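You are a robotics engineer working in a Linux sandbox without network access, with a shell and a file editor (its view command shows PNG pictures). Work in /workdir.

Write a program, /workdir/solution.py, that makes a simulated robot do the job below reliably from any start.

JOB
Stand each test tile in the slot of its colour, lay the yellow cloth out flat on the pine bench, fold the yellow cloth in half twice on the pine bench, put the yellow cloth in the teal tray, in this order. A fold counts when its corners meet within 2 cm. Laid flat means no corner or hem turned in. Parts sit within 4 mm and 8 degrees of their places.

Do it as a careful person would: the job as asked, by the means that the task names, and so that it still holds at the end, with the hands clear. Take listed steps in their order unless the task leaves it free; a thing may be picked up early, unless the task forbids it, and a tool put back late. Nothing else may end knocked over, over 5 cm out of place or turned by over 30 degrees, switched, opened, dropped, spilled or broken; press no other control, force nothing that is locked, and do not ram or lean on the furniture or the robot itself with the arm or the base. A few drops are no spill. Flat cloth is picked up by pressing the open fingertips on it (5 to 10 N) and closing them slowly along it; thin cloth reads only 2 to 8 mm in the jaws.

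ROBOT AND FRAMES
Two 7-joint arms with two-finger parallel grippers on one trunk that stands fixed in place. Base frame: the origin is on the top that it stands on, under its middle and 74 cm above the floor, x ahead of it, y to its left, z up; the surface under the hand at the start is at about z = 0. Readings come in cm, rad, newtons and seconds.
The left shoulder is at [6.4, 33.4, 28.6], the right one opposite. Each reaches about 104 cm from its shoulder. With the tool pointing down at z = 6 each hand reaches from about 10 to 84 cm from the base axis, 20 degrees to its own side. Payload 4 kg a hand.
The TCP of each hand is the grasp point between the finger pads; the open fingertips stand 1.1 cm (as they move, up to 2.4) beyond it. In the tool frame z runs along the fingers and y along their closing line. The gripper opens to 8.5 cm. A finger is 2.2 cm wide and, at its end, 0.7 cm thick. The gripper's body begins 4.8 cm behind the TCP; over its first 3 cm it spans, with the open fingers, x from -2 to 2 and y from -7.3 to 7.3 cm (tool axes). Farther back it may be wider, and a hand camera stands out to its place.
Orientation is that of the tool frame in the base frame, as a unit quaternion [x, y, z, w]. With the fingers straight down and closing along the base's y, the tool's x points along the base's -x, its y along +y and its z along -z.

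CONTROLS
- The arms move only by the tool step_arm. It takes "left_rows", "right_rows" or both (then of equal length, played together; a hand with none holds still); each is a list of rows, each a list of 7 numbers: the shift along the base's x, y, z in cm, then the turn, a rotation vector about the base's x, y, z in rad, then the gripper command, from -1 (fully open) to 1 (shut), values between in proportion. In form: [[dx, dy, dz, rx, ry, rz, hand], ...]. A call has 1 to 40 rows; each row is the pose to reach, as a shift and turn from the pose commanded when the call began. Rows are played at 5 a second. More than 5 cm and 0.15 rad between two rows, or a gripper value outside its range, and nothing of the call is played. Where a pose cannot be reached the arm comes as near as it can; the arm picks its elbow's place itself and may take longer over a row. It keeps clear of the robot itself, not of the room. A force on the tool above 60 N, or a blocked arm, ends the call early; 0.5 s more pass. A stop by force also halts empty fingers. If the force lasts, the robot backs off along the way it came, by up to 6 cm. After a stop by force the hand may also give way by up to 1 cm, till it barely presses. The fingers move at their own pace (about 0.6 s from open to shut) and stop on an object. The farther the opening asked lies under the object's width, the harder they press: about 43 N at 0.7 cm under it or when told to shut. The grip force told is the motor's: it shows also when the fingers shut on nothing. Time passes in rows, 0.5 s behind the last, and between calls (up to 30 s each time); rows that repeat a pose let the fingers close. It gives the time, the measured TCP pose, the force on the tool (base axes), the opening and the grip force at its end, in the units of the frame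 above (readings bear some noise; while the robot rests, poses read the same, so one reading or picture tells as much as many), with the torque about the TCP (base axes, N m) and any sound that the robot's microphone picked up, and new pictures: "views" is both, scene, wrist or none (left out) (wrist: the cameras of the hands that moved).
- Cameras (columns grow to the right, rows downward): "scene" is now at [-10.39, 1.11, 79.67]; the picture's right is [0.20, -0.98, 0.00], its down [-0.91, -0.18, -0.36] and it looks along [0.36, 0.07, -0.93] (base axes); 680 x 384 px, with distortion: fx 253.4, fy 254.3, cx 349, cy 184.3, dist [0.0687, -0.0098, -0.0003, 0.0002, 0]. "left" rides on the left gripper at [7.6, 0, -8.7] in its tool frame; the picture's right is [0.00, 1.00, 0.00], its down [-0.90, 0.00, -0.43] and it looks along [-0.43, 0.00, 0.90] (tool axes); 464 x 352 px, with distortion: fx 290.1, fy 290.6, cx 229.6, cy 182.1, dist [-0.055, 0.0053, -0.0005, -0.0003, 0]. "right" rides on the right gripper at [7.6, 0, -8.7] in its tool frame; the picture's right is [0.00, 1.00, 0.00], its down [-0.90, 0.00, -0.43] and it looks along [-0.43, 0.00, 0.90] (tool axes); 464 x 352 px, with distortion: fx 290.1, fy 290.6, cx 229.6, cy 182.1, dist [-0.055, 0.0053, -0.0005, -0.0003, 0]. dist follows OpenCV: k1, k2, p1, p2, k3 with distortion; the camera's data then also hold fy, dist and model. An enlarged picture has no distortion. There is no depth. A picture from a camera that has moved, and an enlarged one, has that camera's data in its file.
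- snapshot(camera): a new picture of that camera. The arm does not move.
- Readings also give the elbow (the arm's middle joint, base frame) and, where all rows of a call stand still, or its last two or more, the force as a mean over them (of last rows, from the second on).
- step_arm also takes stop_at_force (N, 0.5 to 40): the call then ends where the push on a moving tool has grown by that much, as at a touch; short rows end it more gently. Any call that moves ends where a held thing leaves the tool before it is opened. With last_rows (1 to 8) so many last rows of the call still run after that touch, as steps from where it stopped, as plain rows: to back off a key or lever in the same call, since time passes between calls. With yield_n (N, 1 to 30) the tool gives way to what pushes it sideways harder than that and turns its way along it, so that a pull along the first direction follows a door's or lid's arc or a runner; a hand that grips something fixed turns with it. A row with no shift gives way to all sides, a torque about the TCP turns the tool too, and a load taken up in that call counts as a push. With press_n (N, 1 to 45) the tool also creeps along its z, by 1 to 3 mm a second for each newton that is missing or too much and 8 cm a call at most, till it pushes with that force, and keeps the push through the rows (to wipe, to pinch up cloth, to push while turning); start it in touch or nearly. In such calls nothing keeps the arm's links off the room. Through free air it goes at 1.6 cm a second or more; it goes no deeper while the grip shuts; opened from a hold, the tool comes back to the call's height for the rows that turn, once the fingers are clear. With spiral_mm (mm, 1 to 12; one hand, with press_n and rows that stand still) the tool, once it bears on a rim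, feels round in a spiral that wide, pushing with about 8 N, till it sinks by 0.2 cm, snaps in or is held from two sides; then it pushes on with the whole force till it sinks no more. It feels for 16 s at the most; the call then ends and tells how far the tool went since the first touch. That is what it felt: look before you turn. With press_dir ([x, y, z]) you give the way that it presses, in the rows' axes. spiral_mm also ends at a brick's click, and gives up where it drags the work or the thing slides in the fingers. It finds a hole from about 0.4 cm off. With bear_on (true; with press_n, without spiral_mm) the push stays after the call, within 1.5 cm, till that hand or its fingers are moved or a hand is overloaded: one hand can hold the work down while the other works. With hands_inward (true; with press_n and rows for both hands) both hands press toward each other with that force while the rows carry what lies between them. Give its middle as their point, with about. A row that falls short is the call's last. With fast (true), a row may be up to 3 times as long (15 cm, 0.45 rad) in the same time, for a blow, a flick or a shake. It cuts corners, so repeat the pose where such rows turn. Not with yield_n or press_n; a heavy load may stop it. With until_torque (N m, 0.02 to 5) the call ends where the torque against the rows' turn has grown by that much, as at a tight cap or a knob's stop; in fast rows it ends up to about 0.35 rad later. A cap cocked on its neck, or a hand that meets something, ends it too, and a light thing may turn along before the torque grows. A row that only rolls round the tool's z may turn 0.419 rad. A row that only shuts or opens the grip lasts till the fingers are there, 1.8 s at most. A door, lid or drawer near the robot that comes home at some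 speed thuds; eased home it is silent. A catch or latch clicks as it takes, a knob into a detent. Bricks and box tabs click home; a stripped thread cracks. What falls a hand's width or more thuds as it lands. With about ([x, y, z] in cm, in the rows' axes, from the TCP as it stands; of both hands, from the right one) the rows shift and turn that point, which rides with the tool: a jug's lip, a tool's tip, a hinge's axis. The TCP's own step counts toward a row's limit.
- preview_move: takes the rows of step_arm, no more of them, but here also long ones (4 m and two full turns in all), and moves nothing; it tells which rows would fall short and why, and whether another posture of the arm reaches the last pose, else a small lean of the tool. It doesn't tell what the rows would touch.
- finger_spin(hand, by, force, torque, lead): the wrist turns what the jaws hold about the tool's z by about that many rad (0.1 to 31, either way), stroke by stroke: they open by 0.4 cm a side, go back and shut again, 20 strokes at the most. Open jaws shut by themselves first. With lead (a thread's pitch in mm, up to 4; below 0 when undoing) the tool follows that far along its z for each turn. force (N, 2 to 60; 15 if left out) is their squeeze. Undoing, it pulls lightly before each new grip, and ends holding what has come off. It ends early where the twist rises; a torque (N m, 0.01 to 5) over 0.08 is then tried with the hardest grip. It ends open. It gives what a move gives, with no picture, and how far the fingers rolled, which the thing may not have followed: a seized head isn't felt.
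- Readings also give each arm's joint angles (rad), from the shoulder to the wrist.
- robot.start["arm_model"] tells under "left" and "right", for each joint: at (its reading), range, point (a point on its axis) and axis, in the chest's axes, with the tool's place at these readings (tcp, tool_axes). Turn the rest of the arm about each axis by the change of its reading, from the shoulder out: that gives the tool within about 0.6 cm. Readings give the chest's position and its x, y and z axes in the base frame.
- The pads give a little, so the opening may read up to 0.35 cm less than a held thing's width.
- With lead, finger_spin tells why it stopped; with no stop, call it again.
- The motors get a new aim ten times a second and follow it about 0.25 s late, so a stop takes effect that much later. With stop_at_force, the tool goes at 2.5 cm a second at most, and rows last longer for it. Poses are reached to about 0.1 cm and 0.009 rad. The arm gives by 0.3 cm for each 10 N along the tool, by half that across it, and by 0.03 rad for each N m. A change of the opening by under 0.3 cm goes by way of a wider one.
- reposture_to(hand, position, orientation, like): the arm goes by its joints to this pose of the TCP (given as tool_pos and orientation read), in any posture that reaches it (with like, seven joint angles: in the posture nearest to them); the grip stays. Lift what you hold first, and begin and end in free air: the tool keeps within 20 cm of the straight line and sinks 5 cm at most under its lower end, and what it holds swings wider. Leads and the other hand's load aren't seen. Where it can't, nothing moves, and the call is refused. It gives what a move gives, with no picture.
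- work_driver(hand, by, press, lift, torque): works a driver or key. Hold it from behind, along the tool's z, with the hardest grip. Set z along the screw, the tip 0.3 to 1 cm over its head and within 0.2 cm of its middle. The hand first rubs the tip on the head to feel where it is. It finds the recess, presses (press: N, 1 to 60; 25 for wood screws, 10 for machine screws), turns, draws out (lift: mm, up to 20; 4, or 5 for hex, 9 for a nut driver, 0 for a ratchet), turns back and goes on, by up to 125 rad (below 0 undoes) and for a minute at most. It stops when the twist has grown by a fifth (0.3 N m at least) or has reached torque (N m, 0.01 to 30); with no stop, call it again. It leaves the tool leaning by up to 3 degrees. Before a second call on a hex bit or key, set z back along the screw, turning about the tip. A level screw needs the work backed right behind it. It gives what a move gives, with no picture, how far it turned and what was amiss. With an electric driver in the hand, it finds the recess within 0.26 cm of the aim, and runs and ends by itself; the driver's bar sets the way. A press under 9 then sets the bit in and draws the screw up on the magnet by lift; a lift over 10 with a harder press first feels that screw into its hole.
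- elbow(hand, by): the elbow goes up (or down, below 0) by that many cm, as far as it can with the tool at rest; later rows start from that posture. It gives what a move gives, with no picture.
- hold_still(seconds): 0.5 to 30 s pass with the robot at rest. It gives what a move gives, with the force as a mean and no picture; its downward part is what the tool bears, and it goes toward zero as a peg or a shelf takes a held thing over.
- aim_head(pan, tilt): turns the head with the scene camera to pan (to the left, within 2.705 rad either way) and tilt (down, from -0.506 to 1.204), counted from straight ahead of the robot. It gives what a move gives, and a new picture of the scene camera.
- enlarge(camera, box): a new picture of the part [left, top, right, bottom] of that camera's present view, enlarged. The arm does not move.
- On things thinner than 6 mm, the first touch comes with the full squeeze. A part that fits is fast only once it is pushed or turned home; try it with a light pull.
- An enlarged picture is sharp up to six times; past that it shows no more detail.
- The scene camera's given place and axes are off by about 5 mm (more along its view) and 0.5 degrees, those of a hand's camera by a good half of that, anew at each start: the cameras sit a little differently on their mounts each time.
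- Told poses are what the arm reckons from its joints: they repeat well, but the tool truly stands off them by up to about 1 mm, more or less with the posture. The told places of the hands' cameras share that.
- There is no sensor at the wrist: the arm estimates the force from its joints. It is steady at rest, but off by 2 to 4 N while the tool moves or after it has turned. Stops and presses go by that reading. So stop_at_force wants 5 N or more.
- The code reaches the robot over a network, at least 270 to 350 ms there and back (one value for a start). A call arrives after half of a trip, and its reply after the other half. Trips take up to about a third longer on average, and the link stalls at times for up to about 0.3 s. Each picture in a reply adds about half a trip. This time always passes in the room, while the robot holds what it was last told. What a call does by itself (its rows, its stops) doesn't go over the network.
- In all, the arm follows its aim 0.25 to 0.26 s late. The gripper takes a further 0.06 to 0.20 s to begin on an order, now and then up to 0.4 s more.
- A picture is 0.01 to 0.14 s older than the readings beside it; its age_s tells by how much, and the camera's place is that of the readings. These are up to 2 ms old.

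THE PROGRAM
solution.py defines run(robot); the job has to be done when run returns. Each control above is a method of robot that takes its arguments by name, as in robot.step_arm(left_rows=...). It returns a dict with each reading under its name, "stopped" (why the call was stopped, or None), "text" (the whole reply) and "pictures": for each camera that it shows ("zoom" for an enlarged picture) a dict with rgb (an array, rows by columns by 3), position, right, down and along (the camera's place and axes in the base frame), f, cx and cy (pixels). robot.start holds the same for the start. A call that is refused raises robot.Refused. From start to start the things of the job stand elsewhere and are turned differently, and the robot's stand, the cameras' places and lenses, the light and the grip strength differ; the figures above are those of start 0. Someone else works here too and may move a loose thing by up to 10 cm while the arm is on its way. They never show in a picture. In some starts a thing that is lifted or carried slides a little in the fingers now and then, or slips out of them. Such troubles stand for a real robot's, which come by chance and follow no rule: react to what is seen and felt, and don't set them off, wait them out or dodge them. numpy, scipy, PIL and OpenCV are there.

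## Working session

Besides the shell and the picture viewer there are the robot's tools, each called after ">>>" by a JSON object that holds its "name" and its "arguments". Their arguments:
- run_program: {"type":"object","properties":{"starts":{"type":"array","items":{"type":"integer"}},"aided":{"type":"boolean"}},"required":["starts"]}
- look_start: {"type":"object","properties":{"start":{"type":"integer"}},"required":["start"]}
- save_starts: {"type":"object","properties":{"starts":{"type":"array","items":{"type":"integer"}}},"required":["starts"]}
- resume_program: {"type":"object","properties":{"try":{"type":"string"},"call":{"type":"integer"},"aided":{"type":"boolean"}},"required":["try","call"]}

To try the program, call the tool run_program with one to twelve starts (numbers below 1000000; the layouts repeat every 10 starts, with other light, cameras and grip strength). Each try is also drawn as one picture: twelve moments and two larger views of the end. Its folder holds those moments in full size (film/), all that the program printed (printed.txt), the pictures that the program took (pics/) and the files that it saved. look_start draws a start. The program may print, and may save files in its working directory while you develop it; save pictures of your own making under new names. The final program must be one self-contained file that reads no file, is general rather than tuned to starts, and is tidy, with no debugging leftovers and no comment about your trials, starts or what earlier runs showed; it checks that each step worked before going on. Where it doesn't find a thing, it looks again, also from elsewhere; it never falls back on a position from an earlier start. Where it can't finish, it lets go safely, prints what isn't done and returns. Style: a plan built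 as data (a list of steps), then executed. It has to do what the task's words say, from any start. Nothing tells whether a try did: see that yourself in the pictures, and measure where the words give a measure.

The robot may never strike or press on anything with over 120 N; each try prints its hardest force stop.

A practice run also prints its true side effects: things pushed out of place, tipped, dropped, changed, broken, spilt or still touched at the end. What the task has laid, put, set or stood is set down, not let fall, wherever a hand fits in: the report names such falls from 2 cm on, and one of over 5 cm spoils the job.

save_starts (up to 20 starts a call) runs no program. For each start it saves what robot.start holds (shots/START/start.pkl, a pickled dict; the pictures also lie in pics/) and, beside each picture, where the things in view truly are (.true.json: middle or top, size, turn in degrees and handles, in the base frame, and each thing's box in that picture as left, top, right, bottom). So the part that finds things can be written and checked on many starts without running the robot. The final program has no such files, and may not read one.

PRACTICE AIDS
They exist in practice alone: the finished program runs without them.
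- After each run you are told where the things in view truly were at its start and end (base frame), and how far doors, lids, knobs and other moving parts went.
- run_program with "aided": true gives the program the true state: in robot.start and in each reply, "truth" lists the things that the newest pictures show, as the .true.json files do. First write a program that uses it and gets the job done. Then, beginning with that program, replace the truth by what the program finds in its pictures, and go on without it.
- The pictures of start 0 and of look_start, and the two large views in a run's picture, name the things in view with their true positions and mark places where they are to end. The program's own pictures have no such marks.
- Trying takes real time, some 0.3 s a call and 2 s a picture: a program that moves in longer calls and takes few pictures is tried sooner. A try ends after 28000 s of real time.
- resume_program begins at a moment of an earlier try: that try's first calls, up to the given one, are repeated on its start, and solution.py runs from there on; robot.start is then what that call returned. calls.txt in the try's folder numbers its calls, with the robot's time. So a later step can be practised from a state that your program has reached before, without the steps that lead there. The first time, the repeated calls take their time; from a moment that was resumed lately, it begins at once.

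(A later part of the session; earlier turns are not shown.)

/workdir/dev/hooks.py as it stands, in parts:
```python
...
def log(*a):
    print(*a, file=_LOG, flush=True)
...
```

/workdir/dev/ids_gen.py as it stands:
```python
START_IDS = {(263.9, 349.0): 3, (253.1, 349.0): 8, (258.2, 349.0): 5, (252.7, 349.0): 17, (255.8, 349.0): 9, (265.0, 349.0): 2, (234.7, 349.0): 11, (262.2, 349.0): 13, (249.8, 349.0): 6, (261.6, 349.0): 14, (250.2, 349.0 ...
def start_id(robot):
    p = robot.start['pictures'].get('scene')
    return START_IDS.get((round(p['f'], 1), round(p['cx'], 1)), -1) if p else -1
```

```bash
cd /workdir; cat dev/build.sh dev/hooks.py dev/xlib.py dev/x2.py dev/x1.py
```

```text
#!/bin/bash
# dev/build.sh extra...   (no args: the final program)
cd /workdir
if [ $# = 0 ]; then cat src/*.py > solution.py; else cat src/*.py dev/ids_gen.py dev/draw.py dev/hooks.py "$@" > solution.py; fi
python3 -m py_compile solution.py && python3 -m pyflakes solution.py 2>/dev/null | head
# ---- dev hooks
import json as _json, traceback as _tb, time as _time
_LOG = open('log.txt', 'w')
def log(*a):
    print(*a, file=_LOG, flush=True)
_TRUTH = {}
def true_corners():
    t = _TRUTH.get('yellow cloth'); return np.array(t['own_corners']) if t else None
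def cloth_text():
    t = _TRUTH.get('yellow cloth')
    if not t: return ''
    c = np.array(t['own_corners']); d = lambda i, j: np.linalg.norm(c[i] - c[j])
    return 'open %.2f sides %s diag %.1f %.1f z %s' % (t['lies_open'], [round(float(d(i, (i + 1) % 4)), 1) for i in range(4)], d(0, 2), d(1, 3), c[:, 2].tolist())
_call = Rig.call
def _logged(self, control, **k):
    try: r = _call(self, control, **k)
    except self.robot.Refused as e: log('REFUSED', control, str(e)[:200]); raise
    self.n = getattr(self, 'n', 0) + 1
    if control == 'preview_move':
        log('   > preview', self.n, r['text'][:330].replace('\n', ' | ')); return r
    for t in r.get('truth') or []:
        old = _TRUTH.get(t['name']); _TRUTH[t['name']] = t
        if old and 'centre' in t and t['name'] != 'yellow cloth' and (length(np.subtract(t['centre'], old['centre'])) > 0.15 or t.get('tilt') != old.get('tilt')):
            log('      moved', t['name'], old['centre'], '->', t['centre'], t.get('yaw'), t.get('tilt'))
    who = [f.name for f in _tb.extract_stack() if f.name not in ('_logged', 'press', 'play', 'move', 'travel', 'wrapper', '<module>', '<lambda>')][-2:]
    c = true_corners()
    log('#%d %.1f' % (self.n, self.state['t']), '/'.join(who), *['%s%s g%.2f F%.0f' % (h[0], (self.measured(h)[:6].round(2)).tolist(), self.gap(h), self.state[h + '_wrist_force'][2]) for h in HANDS if h + '_rows' in k],
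        c.tolist() if c is not None and who[-1] in ('pinch', 'unpinch', 'carry', 'release', 'stow', 'look', 'tug', 'draw_into_tray') else '', 'STOP ' + r['stopped'][:200] if r.get('stopped') else '')
    for h in HANDS:
        q, e = self.state[h + '_joint angles'], np.array(self.state[h + '_elbow'])
        off = length(e - arm_points(h, self.aim[h])[0][9])
        if control == 'reposture_to' and h == k['hand']: log('      REPO', np.round(q, 1).tolist(), e.round().tolist(), np.round(k['like'], 1).tolist(), self.measured(h).round(1).tolist())
        if h + '_rows' in k and (abs(q[0]) > 2.3 or abs(q[2]) > 2.3 or abs(q[4]) > 2.3 or e[0] < 0 or r.get('stopped')): log('      POST', h, np.round(q, 1).tolist(), e.round().tolist())
    if 'short' in (r.get('text') or '') or 'spiral_mm' in k: log('      TEXT', [l for l in r['text'].split('\n') if 'short' in l], [np.round(self.state[h + '_elbow']).tolist() for h in HANDS])
    return r
Rig.call = _logged
_find = Job.find
def _found(self, thing, yaws=None):
    p = _find(self, thing, yaws); r = p.rectangle()
    if thing == 'cloth':
        self.k = getattr(self, 'k', 0) + 1
        cv2.imwrite('c%02d.png' % self.k, draw_patch(p.picture, p, true=true_corners(), half=22))
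        log('== cloth', self.k, 't', self.rig.state['t'], r[0].round(1), r[2].round(1), 'misfit', np.round([Quadrangle(p).bluntness, Quadrangle(p).waviness], 2), cloth_text())
    else: log('== tray', r[0].round(2), round(np.degrees(heading(r[1])), 1), r[2].round(1), _TRUTH.get('teal tray', {}).get('centre'), _TRUTH.get('teal tray', {}).get('yaw'))
    return p
Job.find = _found
def _spy(name, show):
    f = globals()[name]
    def wrapper(*a, **k):
        t0 = _time.process_time(); r = f(*a, **k); log('   >', name, show(r, *a), '(%.1fs)' % (_time.process_time() - t0)); return r
    globals()[name] = wrapper
_spy('tile_in', lambda t, p, c, *a: (c, t and (t.middle.round(2).tolist(), round(float(np.degrees(t.angle % PI)), 1), t.top), [_TRUTH.get(c + ' test tile', {}).get(k) for k in ('centre', 'yaw', 'tilt')]))
_spy('rest_in', lambda r, *a: (r and (r[0].middle.round(2).tolist(), round(float(np.degrees(r[0].angle)), 1), len(r[1])), [_TRUTH.get('curing rest', {}).get(k) for k in ('centre', 'yaw')]))
_spy('camera_error', lambda r, *a: r if r is None else r.round(4).tolist())
_spy('rest_unmoved', lambda r, *a: r)
_un = Patch.unmoved
def _unm(self, p, slack):
    r = _un(self, p, slack)
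    if not r: log('   > MOVED?', self.colour)
    return r
Patch.unmoved = _unm
MAXTRY, LENGTHWISE, TUG_ORDER, STOW = 11, 1.5, 1, 0
def quick_job(robot, y):
    job = Job.__new__(Job); job.rig = Rig(robot); job.rest = job.tiles_at = job.tray_home = None
    job.place = np.array([WORK_X, y]); job.last_seen = {'cloth': job.place.copy(), 'tray': None}
    return job
def defects():
    c = true_corners()[:, :2]
    s = [length(c[i] - c[(i + 1) % 4]) for i in range(4)]
    return [round(float(SIDE * 2 ** .5 - length(c[i] - c[(i + 2) % 4])), 1) for i in range(2)], np.round(SIDE - np.array(s), 1).tolist(), true_corners()[:, 2].tolist(), _TRUTH['yellow cloth']['lies_open']
def up(job, hands, z=HOVER_Z):
    job.rig.move({h: altered(job.rig.aim[h], z=z) for h in hands}, views='wrist')
def rub(job, strokes, force, speed=0.6):
    """strokes: hand -> (start pose, end pose)"""
    rig = job.rig
    rig.travel({h: altered(a, z=5) for h, (a, b) in strokes.items()})
    rig.move({h: altered(a, z=0.6 - tip_shortfall(a[6]) + length(a[4:6])) for h, (a, b) in strokes.items()}, step=2.5)
    n = int(max(max(length(b[:2] - a[:2]), abs(b[6] - a[6])) for a, b in strokes.values()) / speed) + 3
    shares = np.r_[np.zeros(5), np.linspace(0, 1, n), 1]
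    rig.play({h: [altered(a + s * (b - a), z=rig.aim[h][2]) for s in shares] for h, (a, b) in strokes.items()}, press_n=force, press_dir=[0, 0, -1])
    up(job, list(strokes))
def bear(job, hand, p, force):
    rig = job.rig
    rig.travel({hand: altered(p, z=5)}); rig.move({hand: altered(p, z=0.6 + length(p[4:6]))}, step=2.5)
    rig.play({hand: [rig.aim[hand]] * 6}, press_n=force, press_dir=[0, 0, -1], bear_on=True)
_SHOTS = []
def shot(job, name, hands=HANDS):
    row = []
    for h in hands:
        im = job.rig.call('snapshot', camera=h)['pictures'][h]['rgb'][110:330, 100:364].copy()
        cv2.putText(im, h[0] + ' ' + name, (3, 14), 0, 0.5, (255, 255, 255), 1); row.append(im)
    _SHOTS.append(np.vstack(row)); n = 6
    rows = [np.hstack((_SHOTS[i:i + n] + [_SHOTS[0] * 0] * n)[:n]) for i in range(0, len(_SHOTS), n)]
    cv2.imwrite('shots.png', np.vstack(rows)[..., ::-1]); log('SHOT', name, true_corners().tolist())
def hem_grips(job, cloth, side, a=1.65, b=2.85, gap=4.0):
    middle, axis, sizes = cloth.rectangle(); grips = {}
    for s, hand in zip((1, -1), HANDS):
        xy = middle + side * axis * (sizes[0] / 2 - a) + s * across(axis) * (sizes[1] / 2 - b)
        grips[hand] = min(grip_options(hand, xy, across(axis), gap), key=lambda o: o[0] + 0.5 * abs(o[1][3] - PI))[1]
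    hold = Hold(job, cloth, grips, True); hold.way = side; hold.hang = SIDE
    return hold
def local(grips):
    P = np.array([grips[h][:2] for h in HANDS]); side = unit(P[0] - P[1]); c = true_corners()
    return np.c_[(c[:, :2] - P[1]) @ -across(side), (c[:, :2] - P[1]) @ side, c[:, 2]].round(1).tolist()
def open_pressed(job, gap, force=12):
    rig = job.rig
    rig.move({h: altered(rig.aim[h], z=0.5 + length(rig.aim[h][4:6])) for h in HANDS}, step=1.5, despite_loss=True)
    rig.play({h: [altered(rig.aim[h], gap=gap * s) for s in np.r_[np.zeros(5), np.linspace(0, 1, 8)[1:]]] for h in HANDS}, press_n=force)
    up(job, HANDS)
MAXTRY, FOLD2_INSET = 10, 2.4
def zoom(job, hand, name, box=(140, 120, 320, 280)):
    r = job.rig.call('enlarge', camera=hand, box=list(box)); im = cv2.resize(r['pictures']['zoom']['rgb'], (315, 280), interpolation=cv2.INTER_AREA)
    cv2.putText(im, hand[0] + ' ' + name, (3, 14), 0, 0.5, (255, 255, 255), 1); _SHOTS.append(im); n = 6
    rows = [np.hstack((_SHOTS[i:i + n] + [_SHOTS[0] * 0] * n)[:n]) for i in range(0, len(_SHOTS), n)]
    cv2.imwrite('shots.png', np.vstack(rows)[..., ::-1])
ROLE = {}
def offs(name, way, job):
    c = true_corners(); F = np.c_[way, across(way)]; gaps = [job.rig.gap(h) for h in HANDS]
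    if 'bottom' not in ROLE:
        i, o = np.flatnonzero(ROLE['inner']), np.flatnonzero(~ROLE['inner'])
        log('OFF', name, gaps, [((c[o[np.linalg.norm(c[o] - c[k], axis=1).argmin()], :2] - c[k, :2]) @ F).round(1).tolist() for k in i], c[:, 2].tolist())
    else:
        o = [int(np.flatnonzero((ROLE['bottom'] == b) & (ROLE['inner'] == i))[0]) for b, i in ((1, 0), (1, 1), (0, 1), (0, 0))]
        log('OFF', name, gaps, 'BO BI TI TO', np.c_[(c[o, :2] - c[:, :2].mean(0)) @ F, c[o, 2]].round(1).tolist(), 'spread %.1f' % cdist(c, c).max())
def make_release(job, z):
    def release(rig, hands, way):
        offs('laid', way, job); now = {hand: rig.aim[hand] for hand in hands}
        def st(p, on, zz, gap): return altered(p, xy=p[:2] + way * on, z=zz + length(p[4:6]), gap=gap)
        rig.move({h: [st(p, 0.5, z + 0.2, p[6]), st(p, 1.0, z, 1.5), st(p, 1.5, z, 3), st(p, 2.0, z, 3), st(p, 2, z, 3)] for h, p in now.items()}, despite_loss=True); offs('opened', way, job)
        if 'bottom' in ROLE: zoom(job, 'right', 'opened')
        rig.move({h: st(p, 5, z, 3) for h, p in now.items()}, step=0.6); offs('pushed', way, job)
        rig.move({h: st(p, 5, 6, 3) for h, p in now.items()}); offs('up', way, job)
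        zoom(job, 'right', 'up', (100, 40, 360, 270))
    return release
def run(robot):
    global release
    job = quick_job(robot, -26); rig = job.rig; job.last_seen['cloth'] = np.array([35, -26.]); job.tray_home = np.array([45.7, -33.]); job.last_seen['tray'] = np.array([45.7, -57])
    untuck(job, job.find('cloth'))
    cloth = job.find('cloth'); log('END', defects())
    grips, axis, way, place, _ = first_crease(job, cloth); place = place - [0, 2.5]
    ROLE['inner'] = (true_corners()[:, :2] - cloth.middle) @ axis > 0
    release = make_release(job, 0.5)
    take(job, cloth, grips, 2, 9, 10)
    lay_by_crease(rig, turned(grips, wrap(heading(way) - heading(axis)), place + way * (SIDE / 4 - 2.25), 1.0), way, SIDE / 2 - 2.25)
    job.last_seen['cloth'] = place; cloth = job.find('cloth')
    grips, axis, way, place, _ = second_crease(job, cloth)
    ROLE['bottom'] = (true_corners()[:, :2] - cloth.middle) @ axis > 0
    release = make_release(job, 0.9)
    job.hover(grips, cloth, 2); zoom(job, 'right', 'hover', (100, 40, 360, 270)); zoom(job, 'left', 'hover', (100, 40, 360, 270))
    pinch(job, grips, 9, 10, None, 0.4); offs('pinched', axis, job); zoom(job, 'right', 'pinched'); zoom(job, 'left', 'pinched')
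    rig.move({h: altered(rig.aim[h], z=5.5) for h in HANDS}, step=1.5, despite_loss=True); offs('z5', axis, job); zoom(job, 'right', 'z5')
    end = turned(grips, wrap(heading(way) - heading(axis)), place + way * (SIDE / 4 - 2.5), 1.0)
    lay_by_crease(rig, {h: altered(p, gap=0.4) for h, p in end.items()}, way, SIDE / 2 - 2.5)
    job.last_seen['cloth'] = place; cloth = job.find('cloth')
    middle, axis, sizes = cloth.rectangle(); side, half = across(axis), sizes[1] / 2; edge = middle + axis * (sizes[0] / 2 - 0.9)
    grips = {'left': pose(edge + side * (half - 2.0), 0.9, heading(side) + PI, side * 0.3 + axis * 0.2, 3.0),
             'right': pose(edge - side * (half - 2.0), 0.65, heading(side), axis * 0.2 - side * 0.05, 3.0)}
    job.hover(grips, cloth, 3); zoom(job, 'right', 'hover', (100, 40, 360, 270)); zoom(job, 'left', 'hover', (100, 40, 360, 270))
    scoop(rig, grips, axis); offs('scooped', axis, job); zoom(job, 'right', 'scooped'); zoom(job, 'left', 'scooped')
    held = dict(rig.aim)
    rig.move({h: [altered(p, xy=p[:2] + axis * on, z=z) for on, z in ((0.5, 3.5), (2, 6), (8, 7), (13, 3), (15, 1.2))] for h, p in held.items()}, step=1.3, despite_loss=True)
    offs('dragged', axis, job); zoom(job, 'right', 'dragged')
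    job.let_go(HANDS, 2.4); offs('end', axis, job)
_ph = plan_hold
def plan_hold(job, cloth, doubtful):
    t0 = _time.process_time(); h = _ph(job, cloth, doubtful)
    log('   > hold', h and ('way', h.way, 'taut', bool(h.taut), 'span %.0f turn %.1f' % (h.span, h.turn), 'along', [round(abs(across(toward(p[3])) @ h.line), 1) for p in h.grips.values()]), '(%.1fs)' % (_time.process_time() - t0)); return h
def spread_text():
    if true_corners() is None: return ''
    c = true_corners(); d = cdist(c, c).max()
    return 'spread %.1f %s' % (d, np.c_[c[:, :2] - c[:, :2].mean(0), c[:, 2]].round(1).tolist())
def run(robot):
    global FOLD2_INSET, FOLD_FORCE, FOLD_STEPS, STOW_DEPTH, STOW_FORCE
    n = start_id(robot) % 12
    FOLD2_INSET, FOLD_FORCE, FOLD_STEPS = [(2.4, 9, 10), (2.4, 13, 10), (3.0, 9, 10)][n % 3]
    STOW_DEPTH, STOW_FORCE = [(0.9, 8), (1.6, 8)][n // 3 % 2]
    log('variant', n, FOLD2_INSET, FOLD_FORCE, FOLD_STEPS, STOW_DEPTH, STOW_FORCE)
    job = Job(robot)
    try:
        find_rest(job)
        for colour in TILE_COLOURS if n in TILE_STARTS else (): place_tile(job, colour)
    except Exception as e:
        log(_tb.format_exc()); print('tiles:', repr(e)); job.let_go(['right'])
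    try:
        clear_tray(job); make_room(job); log('place', job.place)
        try: spread_cloth(job)
        except Trouble:
            if job.find('cloth').area < 0.88 * SIDE ** 2: raise
        log('RES flat', job.k, job.rig.state['t'], cloth_text())
        globals()['has_shape'] = lambda *a: True
        fold(job, first_crease, WHOLE, STRIP); log('RES fold1', cloth_text())
        fold(job, second_crease, STRIP, PACKET); log('RES fold2', FOLD2_INSET, FOLD_FORCE, spread_text())
        return_tray(job)
        try: stow(job)
        finally: log('RES stow', STOW_DEPTH, STOW_FORCE, spread_text())
    except Exception as e:
        log(_tb.format_exc()); log('RES cloth:', repr(e))
MAXTRY, TILE_STARTS = 16, ()
```

```bash
cd /workdir; grep -n -B9 -A4 "STOP" runs/032_start5/log.txt | grep -v preview | cut -c1-260 | head -70; cat dev/ed.py dev/f2.py; python3 - <<'E'
import json,glob
d=json.load(open(sorted(glob.glob('shots/0/pics/*scene*.true.json'))[0]))
for t in (d if isinstance(d,list) else d.get('things',d)):
    if 'cloth' in str(t)[:60] or 'tray' in str(t)[:60]: print(t)
E
```

```text
54-   > hold ('way', 1, 'taut', False, 'span 14 turn -0.7', 'along', [np.float64(1.0), np.float64(0.1)]) (0.1s)
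55-#27 84.9 hover/unwind  
56-      REPO [-0.5, 0.1, -0.4, 2.1, -0.2, 1.2, -0.6] [8.0, -34.0, 71.0] [-0.1, 0.3, 0.0, 1.6, 0.0, 1.3, -1.0] [27.1, -28.3, 22.0, 2.4, 0.2, -0.2, 8.5]
57-#28 88.8 take/hover l[17.94, -17.98, 8.2, 0.56, -0.0, -0.0] g4.03 F1 r[27.16, -28.32, 8.16, 2.37, 0.22, -0.22] g4.03 F-3  
58-#29 91.0 take/pinch l[17.97, -17.84, 0.41, 0.56, 0.0, -0.0] g4.03 F0 r[27.09, -28.37, 0.74, 2.37, 0.22, -0.21] g4.03 F-3 [[21.9, -25.3, 0.1], [30.6, -27.6, 0.4], [19.7, -26.8, 0.1], [17.7, -14.7, 0.9]] 
59-#30 94.2 take/pinch l[19.23, -19.55, 0.11, 0.56, 0.0, 0.01] g0.20 F9 r[26.94, -28.09, 0.5, 2.36, 0.21, -0.21] g0.43 F8 [[21.9, -24.8, 0.1], [30.7, -26.4, 0.1], [19.8, -26.8, 0.1], [19.7, -17.4, 0.6]] 
60-#31 96.6 take/pinch l[19.27, -19.4, 1.88, 0.56, 0.0, 0.01] g0.20 F0 r[26.97, -28.06, 2.34, 2.36, 0.2, -0.21] g0.17 F-3 [[21.9, -24.8, 0.1], [31.1, -25.6, 0.1], [19.8, -26.8, 0.1], [19.7, -17.3, 1.3]] 
61-#32 99.7 lay_by_hold/carry l[17.98, -6.38, 32.07, -0.16, 0.44, 0.11] g0.20 F0 r[17.98, -17.93, 32.13, 1.64, 0.45, -0.11] g0.17 F-3 [[15.4, -14.6, 14.0], [21.7, -20.0, 26.0], [14.0, -13.3, 17.7], [19.0, -5.5, 30.2]] 
62:#33 105.9 lay_by_hold/carry l[17.99, 0.69, 32.11, -0.16, 0.45, 0.03] g0.20 F-1 r[18.05, -24.93, 32.09, 1.64, 0.45, -0.04] g0.17 F-1 [[18.1, -12.5, 16.9], [20.8, -21.7, 24.7], [14.3, -15.4, 21.3], [19.1, 1.6, 30.3]] STOP stopped in row 27 (right hand): the f
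63-      POST left [0.9, 0.2, 0.1, 1.6, -0.4, 1.6, 2.5] [13.0, 25.0, 69.0]
64-      POST right [-0.2, -0.1, -0.4, 1.9, -0.2, 1.7, -1.7] [3.0, -33.0, 71.0]
65-#34 110.8 lay_by_hold/carry l[50.47, 0.32, 2.4, -0.16, 0.0, -0.0] g0.20 F2 r[50.49, -24.5, 2.48, 1.64, -0.0, 0.01] g0.17 F-0 [[36.8, -12.4, 0.3], [49.3, -26.8, 0.1], [39.9, -15.8, 2.4], [52.3, 1.3, 1.3]] 
66-#35 112.3 lay_by_hold/set_down l[51.54, 0.34, 0.48, -0.16, 0.0, 0.0] g0.20 F1 r[51.53, -24.58, 0.56, 1.64, -0.0, 0.0] g0.17 F4  
--
75-#42 131.6 take/pinch l[42.38, -12.32, 1.75, 0.69, 0.0, 0.0] g0.20 F0 r[50.31, -21.55, 1.87, 2.52, -0.0, -0.01] g0.20 F-2 [[40.6, -13.9, 2.3], [51.1, -23.7, 0.1], [39.4, -17.2, 2.7], [50.2, 3.3, 0.8]] 
76-#43 134.6 lay_by_hold/carry l[54.98, -6.11, 32.21, -0.03, -0.45, 0.08] g0.20 F1 r[55.1, -18.21, 32.14, 1.79, -0.44, -0.08] g0.20 F-2 [[52.7, -6.1, 31.7], [55.5, -23.6, 25.7], [49.3, -7.5, 31.1], [59.4, -0.3, 16.7]] 
77-#44 139.6 lay_by_hold/carry l[22.96, -5.95, 2.4, -0.03, 0.0, 0.08] g0.20 F0 r[22.92, -18.22, 2.49, 1.79, 0.14, 0.05] g0.20 F-1 [[20.7, -6.0, 2.9], [27.8, -24.2, 0.1], [17.5, -7.3, 3.9], [40.1, -2.8, 1.7]] 
78-#45 141.1 lay_by_hold/set_down l[22.01, -6.01, 0.53, -0.03, -0.0, 0.08] g0.20 F3 r[21.94, -18.23, 0.6, 1.79, 0.14, 0.06] g0.20 F0  
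79-#46 143.3 lay_by_hold/set_down l[22.08, -3.25, 4.59, -0.03, -0.0, 0.08] g5.51 F1 r[19.3, -18.78, 4.56, 1.79, 0.14, 0.06] g5.57 F-2  
80-#47 148.0 find/look l[43.02, 19.86, 21.95, 1.18, -0.0, 0.0] g4.03 F1 r[33.98, -6.1, 41.17, 1.57, 0.01, 0.3] g8.53 F-0 [[19.5, -4.4, 0.9], [27.7, -24.1, 0.1], [15.6, -5.7, 0.2], [39.0, -1.6, 0.3]] 
81-== cloth 5 t 148.0 [25.3 -8.7] [19.6 25.1] misfit [2.04 0.73] open 0.37 sides [21.4, 22.0, 23.8, 19.7] diag 4.2 25.2 z [0.9, 0.1, 0.2, 0.3]
83-   > hold ('way', 1, 'taut', False, 'span 17 turn -1.7', 'along', [np.float64(0.6), np.float64(0.7)]) (0.1s)
84:#49 153.7 take/hover l[21.84, -2.83, 15.77, 3.59, 0.2, 0.05] g4.03 F0 r[34.57, -4.52, 22.28, 2.37, 0.01, -0.06] g4.44 F2  STOP stopped in row 20 (left hand): the force on the tool passed its limit at 60 N (the readings are from after the stop) (hand on the 
85-      POST left [1.3, 0.4, 0.4, 1.8, -0.4, 1.1, -1.1] [11.0, 17.0, 67.0]
86-      POST right [0.2, 0.3, -0.7, 1.7, 0.2, 1.1, -1.7] [20.0, -31.0, 68.0]
87-      moved folded blue shorts [33.9, 59.5, 2.4] -> [34.7, 59.8, 0.8] 89.0 0
88-#50 157.1 find/look l[43.13, 22.1, 21.59, 3.58, -0.07, -0.03] g4.03 F0 r[29.56, -6.17, 41.03, 2.34, -0.23, 0.24] g8.47 F0 [[19.5, -4.4, 0.9], [27.7, -24.1, 0.1], [15.6, -5.7, 0.2], [39.0, -1.6, 0.3]] 
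--
101-#59 191.6 find/look l[42.95, 21.37, 22.06, 2.44, -0.0, -0.0] g4.00 F-0 r[29.71, -6.27, 41.12, 2.35, -0.2, 0.22] g8.53 F-2 [[21.4, -2.0, 0.3], [30.2, -23.7, 1.8], [17.2, -6.3, 0.9], [36.5, -0.8, 0.6]] 
102-== cloth 7 t 191.6 [26.1 -9.3] [19. 24.] misfit [1.82 0.76] open 0.37 sides [23.5, 21.7, 20.1, 15.2] diag 6.0 23.8 z [0.3, 1.8, 0.9, 0.6]
104-   > hold ('way', -1, 'taut', False, 'span 17 turn -0.5', 'along', [np.float64(0.1), np.float64(0.9)]) (0.1s)
105-#61 195.7 take/hover l[20.46, -5.26, 8.18, 2.22, -0.0, -0.0] g4.00 F-0 r[29.16, -19.87, 8.21, 3.13, 0.05, 0.0] g3.97 F-2  
106-#62 197.9 take/pinch l[20.53, -5.21, 0.43, 2.22, -0.0, -0.0] g4.00 F1 r[29.19, -19.9, 0.38, 3.14, 0.05, -0.0] g3.97 F-0 [[21.4, -1.8, 0.5], [30.9, -23.0, 0.1], [17.0, -6.3, 0.9], [36.5, -0.8, 0.6]] 
107-#63 201.2 take/pinch l[20.6, -5.44, 0.14, 2.22, -0.0, 0.0] g0.23 F9 r[28.51, -18.46, 0.21, 3.13, 0.04, -0.01] g0.23 F8 [[20.0, -3.1, 0.0], [30.3, -20.1, 0.1], [18.2, -5.3, 0.0], [36.5, -0.5, 0.6]] 
108-#64 203.2 take/pinch l[20.53, -5.43, 1.93, 2.22, -0.0, 0.0] g0.23 F-0 r[28.32, -18.43, 2.11, 3.13, 0.05, -0.0] g0.23 F-2 [[20.2, -2.4, 0.5], [30.0, -20.0, 1.3], [18.7, -4.8, 0.5], [36.5, -0.5, 0.7]] 
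109-#65 206.8 lay_by_hold/carry l[55.06, -4.52, 32.06, 1.68, -0.44, 0.0] g0.23 F1 r[55.05, -19.69, 32.02, 2.6, -0.45, 0.0] g0.20 F-0 [[50.0, -22.8, 11.8], [56.2, -21.7, 31.3], [54.6, -3.0, 30.2], [58.8, -0.9, 11.9]] 
110:#66 209.8 lay_by_hold/carry l[54.92, -2.35, 32.14, 1.68, -0.45, 0.01] g0.23 F0 r[54.96, -21.86, 32.06, 2.6, -0.45, -0.0] g0.20 F1 [[48.5, -24.8, 11.8], [56.2, -23.9, 31.4], [54.1, -1.2, 30.8], [56.5, -0.5, 11.4]] STOP stopped in row 11 (left hand): the for
111-      POST left [0.9, 0.4, 0.1, 1.3, 0.3, 1.1, 0.6] [18.0, 20.0, 67.0]
112-      POST right [0.0, 0.2, -0.3, 1.7, 0.3, 0.9, -1.0] [12.0, -34.0, 70.0]
113-#67 214.7 lay_by_hold/carry l[23.1, -2.59, 2.49, 1.68, -0.0, -0.01] g0.23 F0 r[23.0, -21.59, 2.49, 2.59, 0.16, 0.12] g0.20 F0 [[33.8, -27.3, 0.1], [23.4, -23.7, 1.3], [22.2, -1.3, 1.2], [43.4, -5.0, 1.7]] 
114-#68 216.2 lay_by_hold/set_down l[22.14, -2.71, 0.42, 1.68, 0.0, -0.01] g0.23 F1 r[22.06, -21.6, 0.7, 2.59, 0.16, 0.12] g0.20 F2  
--
116-#70 222.6 find/look l[42.99, 19.9, 21.98, 1.68, 0.0, 0.0] g4.03 F0 r[29.69, -7.86, 41.11, 2.35, -0.21, 0.22] g8.53 F-1 [[32.6, -27.6, 0.1], [20.2, -25.3, 0.1], [17.9, -3.5, 0.1], [42.6, -5.1, 1.3]] 
117-== cloth 8 t 222.6 [ 28.9 -14.2] [25.2 24.1] misfit [1.59 1.18] open 0.58 sides [12.6, 21.9, 24.8, 24.7] diag 28.2 30.2 z [0.1, 0.1, 0.1, 1.3]
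119-   > hold ('way', 1, 'taut', False, 'span 19 turn 0.4', 'along', [np.float64(0.2), np.float64(1.0)]) (0.1s)
120-#72 226.5 take/hover l[40.14, -6.24, 8.19, 1.37, 0.0, 0.0] g4.03 F-1 r[32.66, -23.46, 8.25, 2.69, -0.0, -0.01] g4.09 F1  
121-#73 228.7 take/pinch l[40.21, -6.23, 0.44, 1.37, 0.0, -0.0] g4.03 F-0 r[32.7, -23.61, 0.4, 2.69, 0.0, 0.0] g4.09 F1 [[32.5, -27.6, 0.1], [20.2, -25.3, 0.1], [17.9, -3.5, 0.1], [42.8, -5.2, 0.7]] 
122-#74 232.0 take/pinch l[40.06, -6.66, 0.09, 1.36, -0.01, 0.0] g0.20 F8 r[33.47, -21.79, 0.12, 2.7, 0.0, 0.0] g0.20 F11 [[34.2, -24.0, 0.0], [20.6, -25.1, 0.1], [18.8, -2.6, 0.1], [41.6, -5.2, 0.0]] 
123-#75 233.8 take/pinch l[39.99, -6.59, 1.74, 1.36, -0.0, 0.0] g0.20 F-1 r[33.49, -21.63, 1.99, 2.7, 0.0, -0.0] g0.20 F-1 [[35.0, -22.6, 0.1], [20.7, -24.9, 0.1], [19.0, -2.5, 0.1], [41.8, -5.7, 1.4]] 
124-#76 237.3 lay_by_hold/carry l[17.96, -3.94, 32.16, 1.77, 0.45, -0.0] g0.20 F-0 r[18.01, -20.28, 32.11, 3.1, 0.45, 0.0] g0.20 F-1 [[18.9, -21.3, 29.9], [18.1, -25.2, 13.2], [17.2, -2.3, 10.4], [19.0, -2.3, 31.4]] 
125:#77 240.2 lay_by_hold/carry l[17.92, -1.73, 32.1, 1.77, 0.45, 0.0] g0.20 F0 r[17.99, -22.51, 32.04, 3.09, 0.45, -0.0] g0.20 F0 [[18.9, -23.5, 29.8], [16.6, -27.0, 12.9], [16.9, -2.0, 9.9], [19.2, -0.6, 31.2]] STOP stopped in row 10 (right hand): the force 
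126-      POST left [0.9, 0.3, -0.1, 1.5, -0.3, 1.6, 0.5] [15.0, 24.0, 69.0]
127-      POST right [-0.2, -0.0, -0.5, 1.9, -0.2, 1.7, -0.4] [4.0, -33.0, 71.0]
128-#78 245.1 lay_by_hold/carry l[50.59, -1.99, 2.5, 1.77, 0.0, -0.0] g0.20 F1 r[50.47, -22.21, 2.46, 3.11, -0.0, 0.01] g0.20 F2 [[52.2, -23.2, 0.9], [27.0, -24.2, 0.8], [29.4, 2.1, 0.3], [52.2, -0.9, 2.1]] 
129-#79 246.6 lay_by_hold/set_down l[51.56, -2.02, 0.39, 1.77, 0.0, -0.0] g0.20 F1 r[51.44, -22.16, 0.48, 3.11, -0.0, 0.0] g0.20 F2  
--
156-== cloth 12 t 318.6 [41.1 -8.5] [28.4 14.2] misfit [1.17 0.13] open 0.53 sides [2.6, 26.4, 1.0, 27.6] diag 27.6 26.5 z [0.3, 0.7, 0.4, 0.1]
157-RES fold1 open 0.53 sides [2.6, 26.4, 1.0, 27.6] diag 27.6 26.5 z [0.3, 0.7, 0.4, 0.1]
158-== cloth 13 t 318.6 [41.1 -8.5] [28.5 14.2] misfit [1.2  0.12] open 0.53 sides [2.6, 26.4, 1.0, 27.6] diag 27.6 26.5 z [0.3, 0.7, 0.4, 0.1]
159-#98 323.9 take/hover l[44.38, -4.32, 8.18, 4.04, 0.22, 0.27] g5.05 F0 r[38.53, -11.68, 8.18, 0.91, 0.0, 0.0] g5.08 F2  
160-#99 326.3 take/pinch l[44.39, -4.33, 0.7, 4.05, 0.21, 0.28] g5.05 F0 r[38.57, -11.75, 0.22, 0.9, -0.0, 0.0] g5.05 F2 [[49.4, -21.0, 0.3], [47.1, -22.1, 0.7], [26.5, -5.5, 0.4], [27.2, -4.6, 0.1]] 
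161-#100 337.1 take/pinch l[44.25, -4.71, 0.4, 4.04, 0.22, 0.28] g0.43 F12 r[38.63, -11.54, 0.17, 0.91, -0.01, -0.01] g0.20 F11 [[49.7, -18.8, 0.4], [46.6, -20.1, 0.9], [27.9, -6.8, 0.1], [28.5, -4.1, 0.1]] 
162-#101 339.7 take/pinch l[44.11, -4.59, 1.94, 4.04, 0.22, 0.28] g0.23 F0 r[38.51, -11.7, 1.96, 0.91, -0.0, -0.0] g0.17 F2 [[50.1, -18.6, 0.4], [46.4, -20.1, 0.8], [28.0, -6.8, 0.1], [28.5, -4.2, 0.1]] 
163-#102 340.8 take/unpinch l[44.16, -4.6, 1.0, 4.04, 0.22, 0.28] g0.23 F1 r[38.47, -11.73, 0.54, 0.91, -0.0, -0.0] g0.17 F2 [[50.2, -18.7, 0.4], [46.6, -20.1, 1.0], [27.9, -6.8, 0.1], [28.4, -4.1, 0.1]] 
164-#103 351.0 take/unpinch l[43.89, -5.21, -0.34, 4.04, 0.22, 0.28] g6.64 F14 r[38.63, -11.67, -0.51, 0.9, -0.01, -0.0] g6.61 F14 [[50.0, -20.4, 0.4], [47.1, -21.7, 0.8], [26.9, -6.6, 0.1], [27.6, -4.4, 0.1]] 
165:#104 353.0 unpinch/let_go l[43.97, -5.39, 3.06, 4.04, 0.21, 0.29] g6.44 F4 r[38.66, -11.57, 2.96, 0.9, -0.01, -0.01] g6.53 F2  STOP stopped in row 6 (right hand): the held thing left the tool; the commanded pose is now the measured one
166-      POST left [0.8, 0.9, 0.3, 1.5, -0.8, 1.0, -0.9] [29.0, 11.0, 56.0]
167-      POST right [0.7, 0.6, 0.1, 2.0, -0.2, 0.5, -2.7] [25.0, -19.0, 64.0]
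168-      moved folded blue shorts [34.7, 59.8, 0.8] -> [33.9, 59.5, 2.4] 91.0 0
169-      moved folded blue shorts [33.9, 59.5, 2.4] -> [34.7, 59.8, 0.8] 89.0 0
def sub(path, old, new):
    s=open(path).read(); assert s.count(old)==1, (path, old[:50], s.count(old)); open(path,'w').write(s.replace(old,new))
def between(path, start, end, new):
    s=open(path).read(); i=s.index(start); j=s.index(end,i) if end else len(s); open(path,'w').write(s[:i]+new+s[j:])
import re,sys,numpy as np
for f in sys.argv[1:]:
    L=open(f+'/log.txt').read().split('\n')
    a=[i for i,l in enumerate(L) if l.startswith('RES fold1')]; b=[i for i,l in enumerate(L) if l.startswith('RES fold2')]
    for i,j in zip(a,b):
        print('##',f[5:],L[j][4:40]); c0=None
        for l in L[i:j]:
            m=re.search(r'(\[\[.*\]\])',l); hs=re.findall(r'([lr])\[(.*?)\] g(\S+) F(\S+)',l)
            if not(m and l.startswith('#')): continue
            c=np.array(eval(m.group(1))); w=l.split()[2].split('/')[-1]
            if w=='look': continue
            P=np.array([eval(h[1]) for h in hs]); side=P[0,:2]-P[1,:2]; side/=np.linalg.norm(side); ax=np.array([side[1],-side[0]])
            loc=np.c_[(c[:,:2]-P[1,:2])@ax,(c[:,:2]-P[1,:2])@side,c[:,2]].round(1)
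            print('  ',w[:5],'/'.join(h[2] for h in hs),'z%.1f'%P[1,2],'F'+'/'.join(h[3] for h in hs),str(loc.tolist()).replace(' ',''),'STOP' if 'STOP' in l else '')
{'name': 'yellow cloth', 'centre': [23.9, -14.1, 1.7], 'corners': [[36.3, -14.5, 0.9], [16.8, -6.1, 1.2], [14.9, -17.3, 2.6], [31.6, -19.0, 0.3]], 'top_z': 5.1, 'own_corners': [[25.1, -12.3, 1.4], [36.3, -14.5, 0.9], [19.9, -20.1, 0.1], [12.4, -9.5, 0.1]], 'lies_open': 0.28, 'box': [387, 151, 431, 216]}
{'name': 'linen tray', 'top': [46.9, -17.4, 0.4], 'size': [18.4, 18.4], 'yaw': 89.0}
{'name': 'teal tray', 'centre': [46.9, -17.4, 1.3], 'size': [19.0, 19.0, 2.5], 'yaw': 89.0, 'tilt': 0, 'foot_top_z': [0.0, 2.5], 'box': [400, 98, 461, 155]}
```

```bash
cd /workdir; cat > dev/seq.py <<'E'
import re,sys
for f in sys.argv[1:]:
    out=[];act=''
    for l in open(f+'/log.txt'):
        if l.startswith('RES flat'): break
        if l.startswith('== cloth'):
            m=re.search(r'misfit \[\s*(\S+)\s+(\S+?)\s*\] open (\S+)',l)
            if m: out.append(act+(' %s'%m[3][1:] if float(m[3])<0.85 else ' %s(%.1f,%.2f)'%(m[3][1:] if m[3][0]=='0' else '1.',float(m[1]),float(m[2]))))
            act=''
        elif l.startswith('#'):
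            w=l.split()[2]
            for k,s in (('lay_by_hold','H'),('lay_by_point','P'),('tug','T'),('unpinch','miss'),('untuck','U'),('stroke','S')):
                if k in w and s not in act: act+=s
        elif 'MOVED' in l: act+='mv'
    print(f[5:],' '.join(out))
E
python3 dev/seq.py runs/032_start*
```

```text
032_start0  .28 P .35  .35 H .35 H .52 miss .50 H .75 T .80 T .81 H .85(3.5,0.73) T .94(2.2,0.46) T .97(0.8,0.20)
032_start1  .28 P .28  .28 H .44 H .54 H .66 H .87(2.5,0.84) T .95(2.7,0.78) T .96(2.9,0.57) T .98(3.6,0.15) T .96(2.7,0.34) H .90(3.9,0.19) T .98(3.4,0.12) T .96(2.8,0.38) T .96(2.9,0.40) T .96(3.1,0.15) H .90(3.5,0.54) T .97(3.1,0.43) T .98(3.4,0.17)
032_start10  .28 P .32  .32 H .53 H .79 T .92(0.9,0.45) T .96(1.1,0.22) T .97(1.1,0.21) T .99(0.6,0.17)
032_start11  .28 P .26  .26 H .40 H .52 H .91(2.0,0.26) T .98(0.9,0.13)
032_start2  .28 P .31  .31 H .53 H .86(1.2,0.40) T .95(0.9,0.42) T .97(0.8,0.30)
032_start3  .28 P .29  .29 H .59 H .71 H .68 miss .65 H .77 T .88(1.6,0.31) T .90(1.2,0.25) T .90(1.2,0.24) T .91(1.4,0.26) H .92(1.4,0.35) T 1.(0.5,0.10)
032_start4  .28 P .25  .25 H .36 miss .36 H .49 H .52 miss .51 H .47 miss .47 H .43 P .46 H .65 P .38 H .68 H .70 H .76 T .84 T .95(1.6,0.20)
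032_start5  .28 P .22  .22 H .39 H .37  .37 miss .37 H .58 H .93(0.9,0.13) T .99(0.6,0.08)
032_start6  .28 P .37  .37 H .57 H .68 H .87(3.3,0.44) T .95(2.8,0.42) T .94(1.1,0.10) T .98(0.5,0.11)
032_start7  .28 P .36  .36 H .39 H .40 H .67 H .42 H .67 miss .67 miss .67 miss .65 P .38 H .42 H .55 miss .53 H .87(1.6,0.32) T .94(0.7,0.29) T .98(0.5,0.11)
032_start8  .28 P .24  .24 H .34 H .39 H .68 H .85(4.5,0.33) T .95(3.3,0.71) T .95(3.1,0.63) T .97(3.1,0.57) T .96(3.1,0.60) H .94(1.5,0.25) T .99(1.1,0.13) T 1.(0.7,0.07)
032_start9  .28 P .48  .48 H .65 miss .57 H .83 T .93(1.0,0.35) T .97(0.9,0.29)
```

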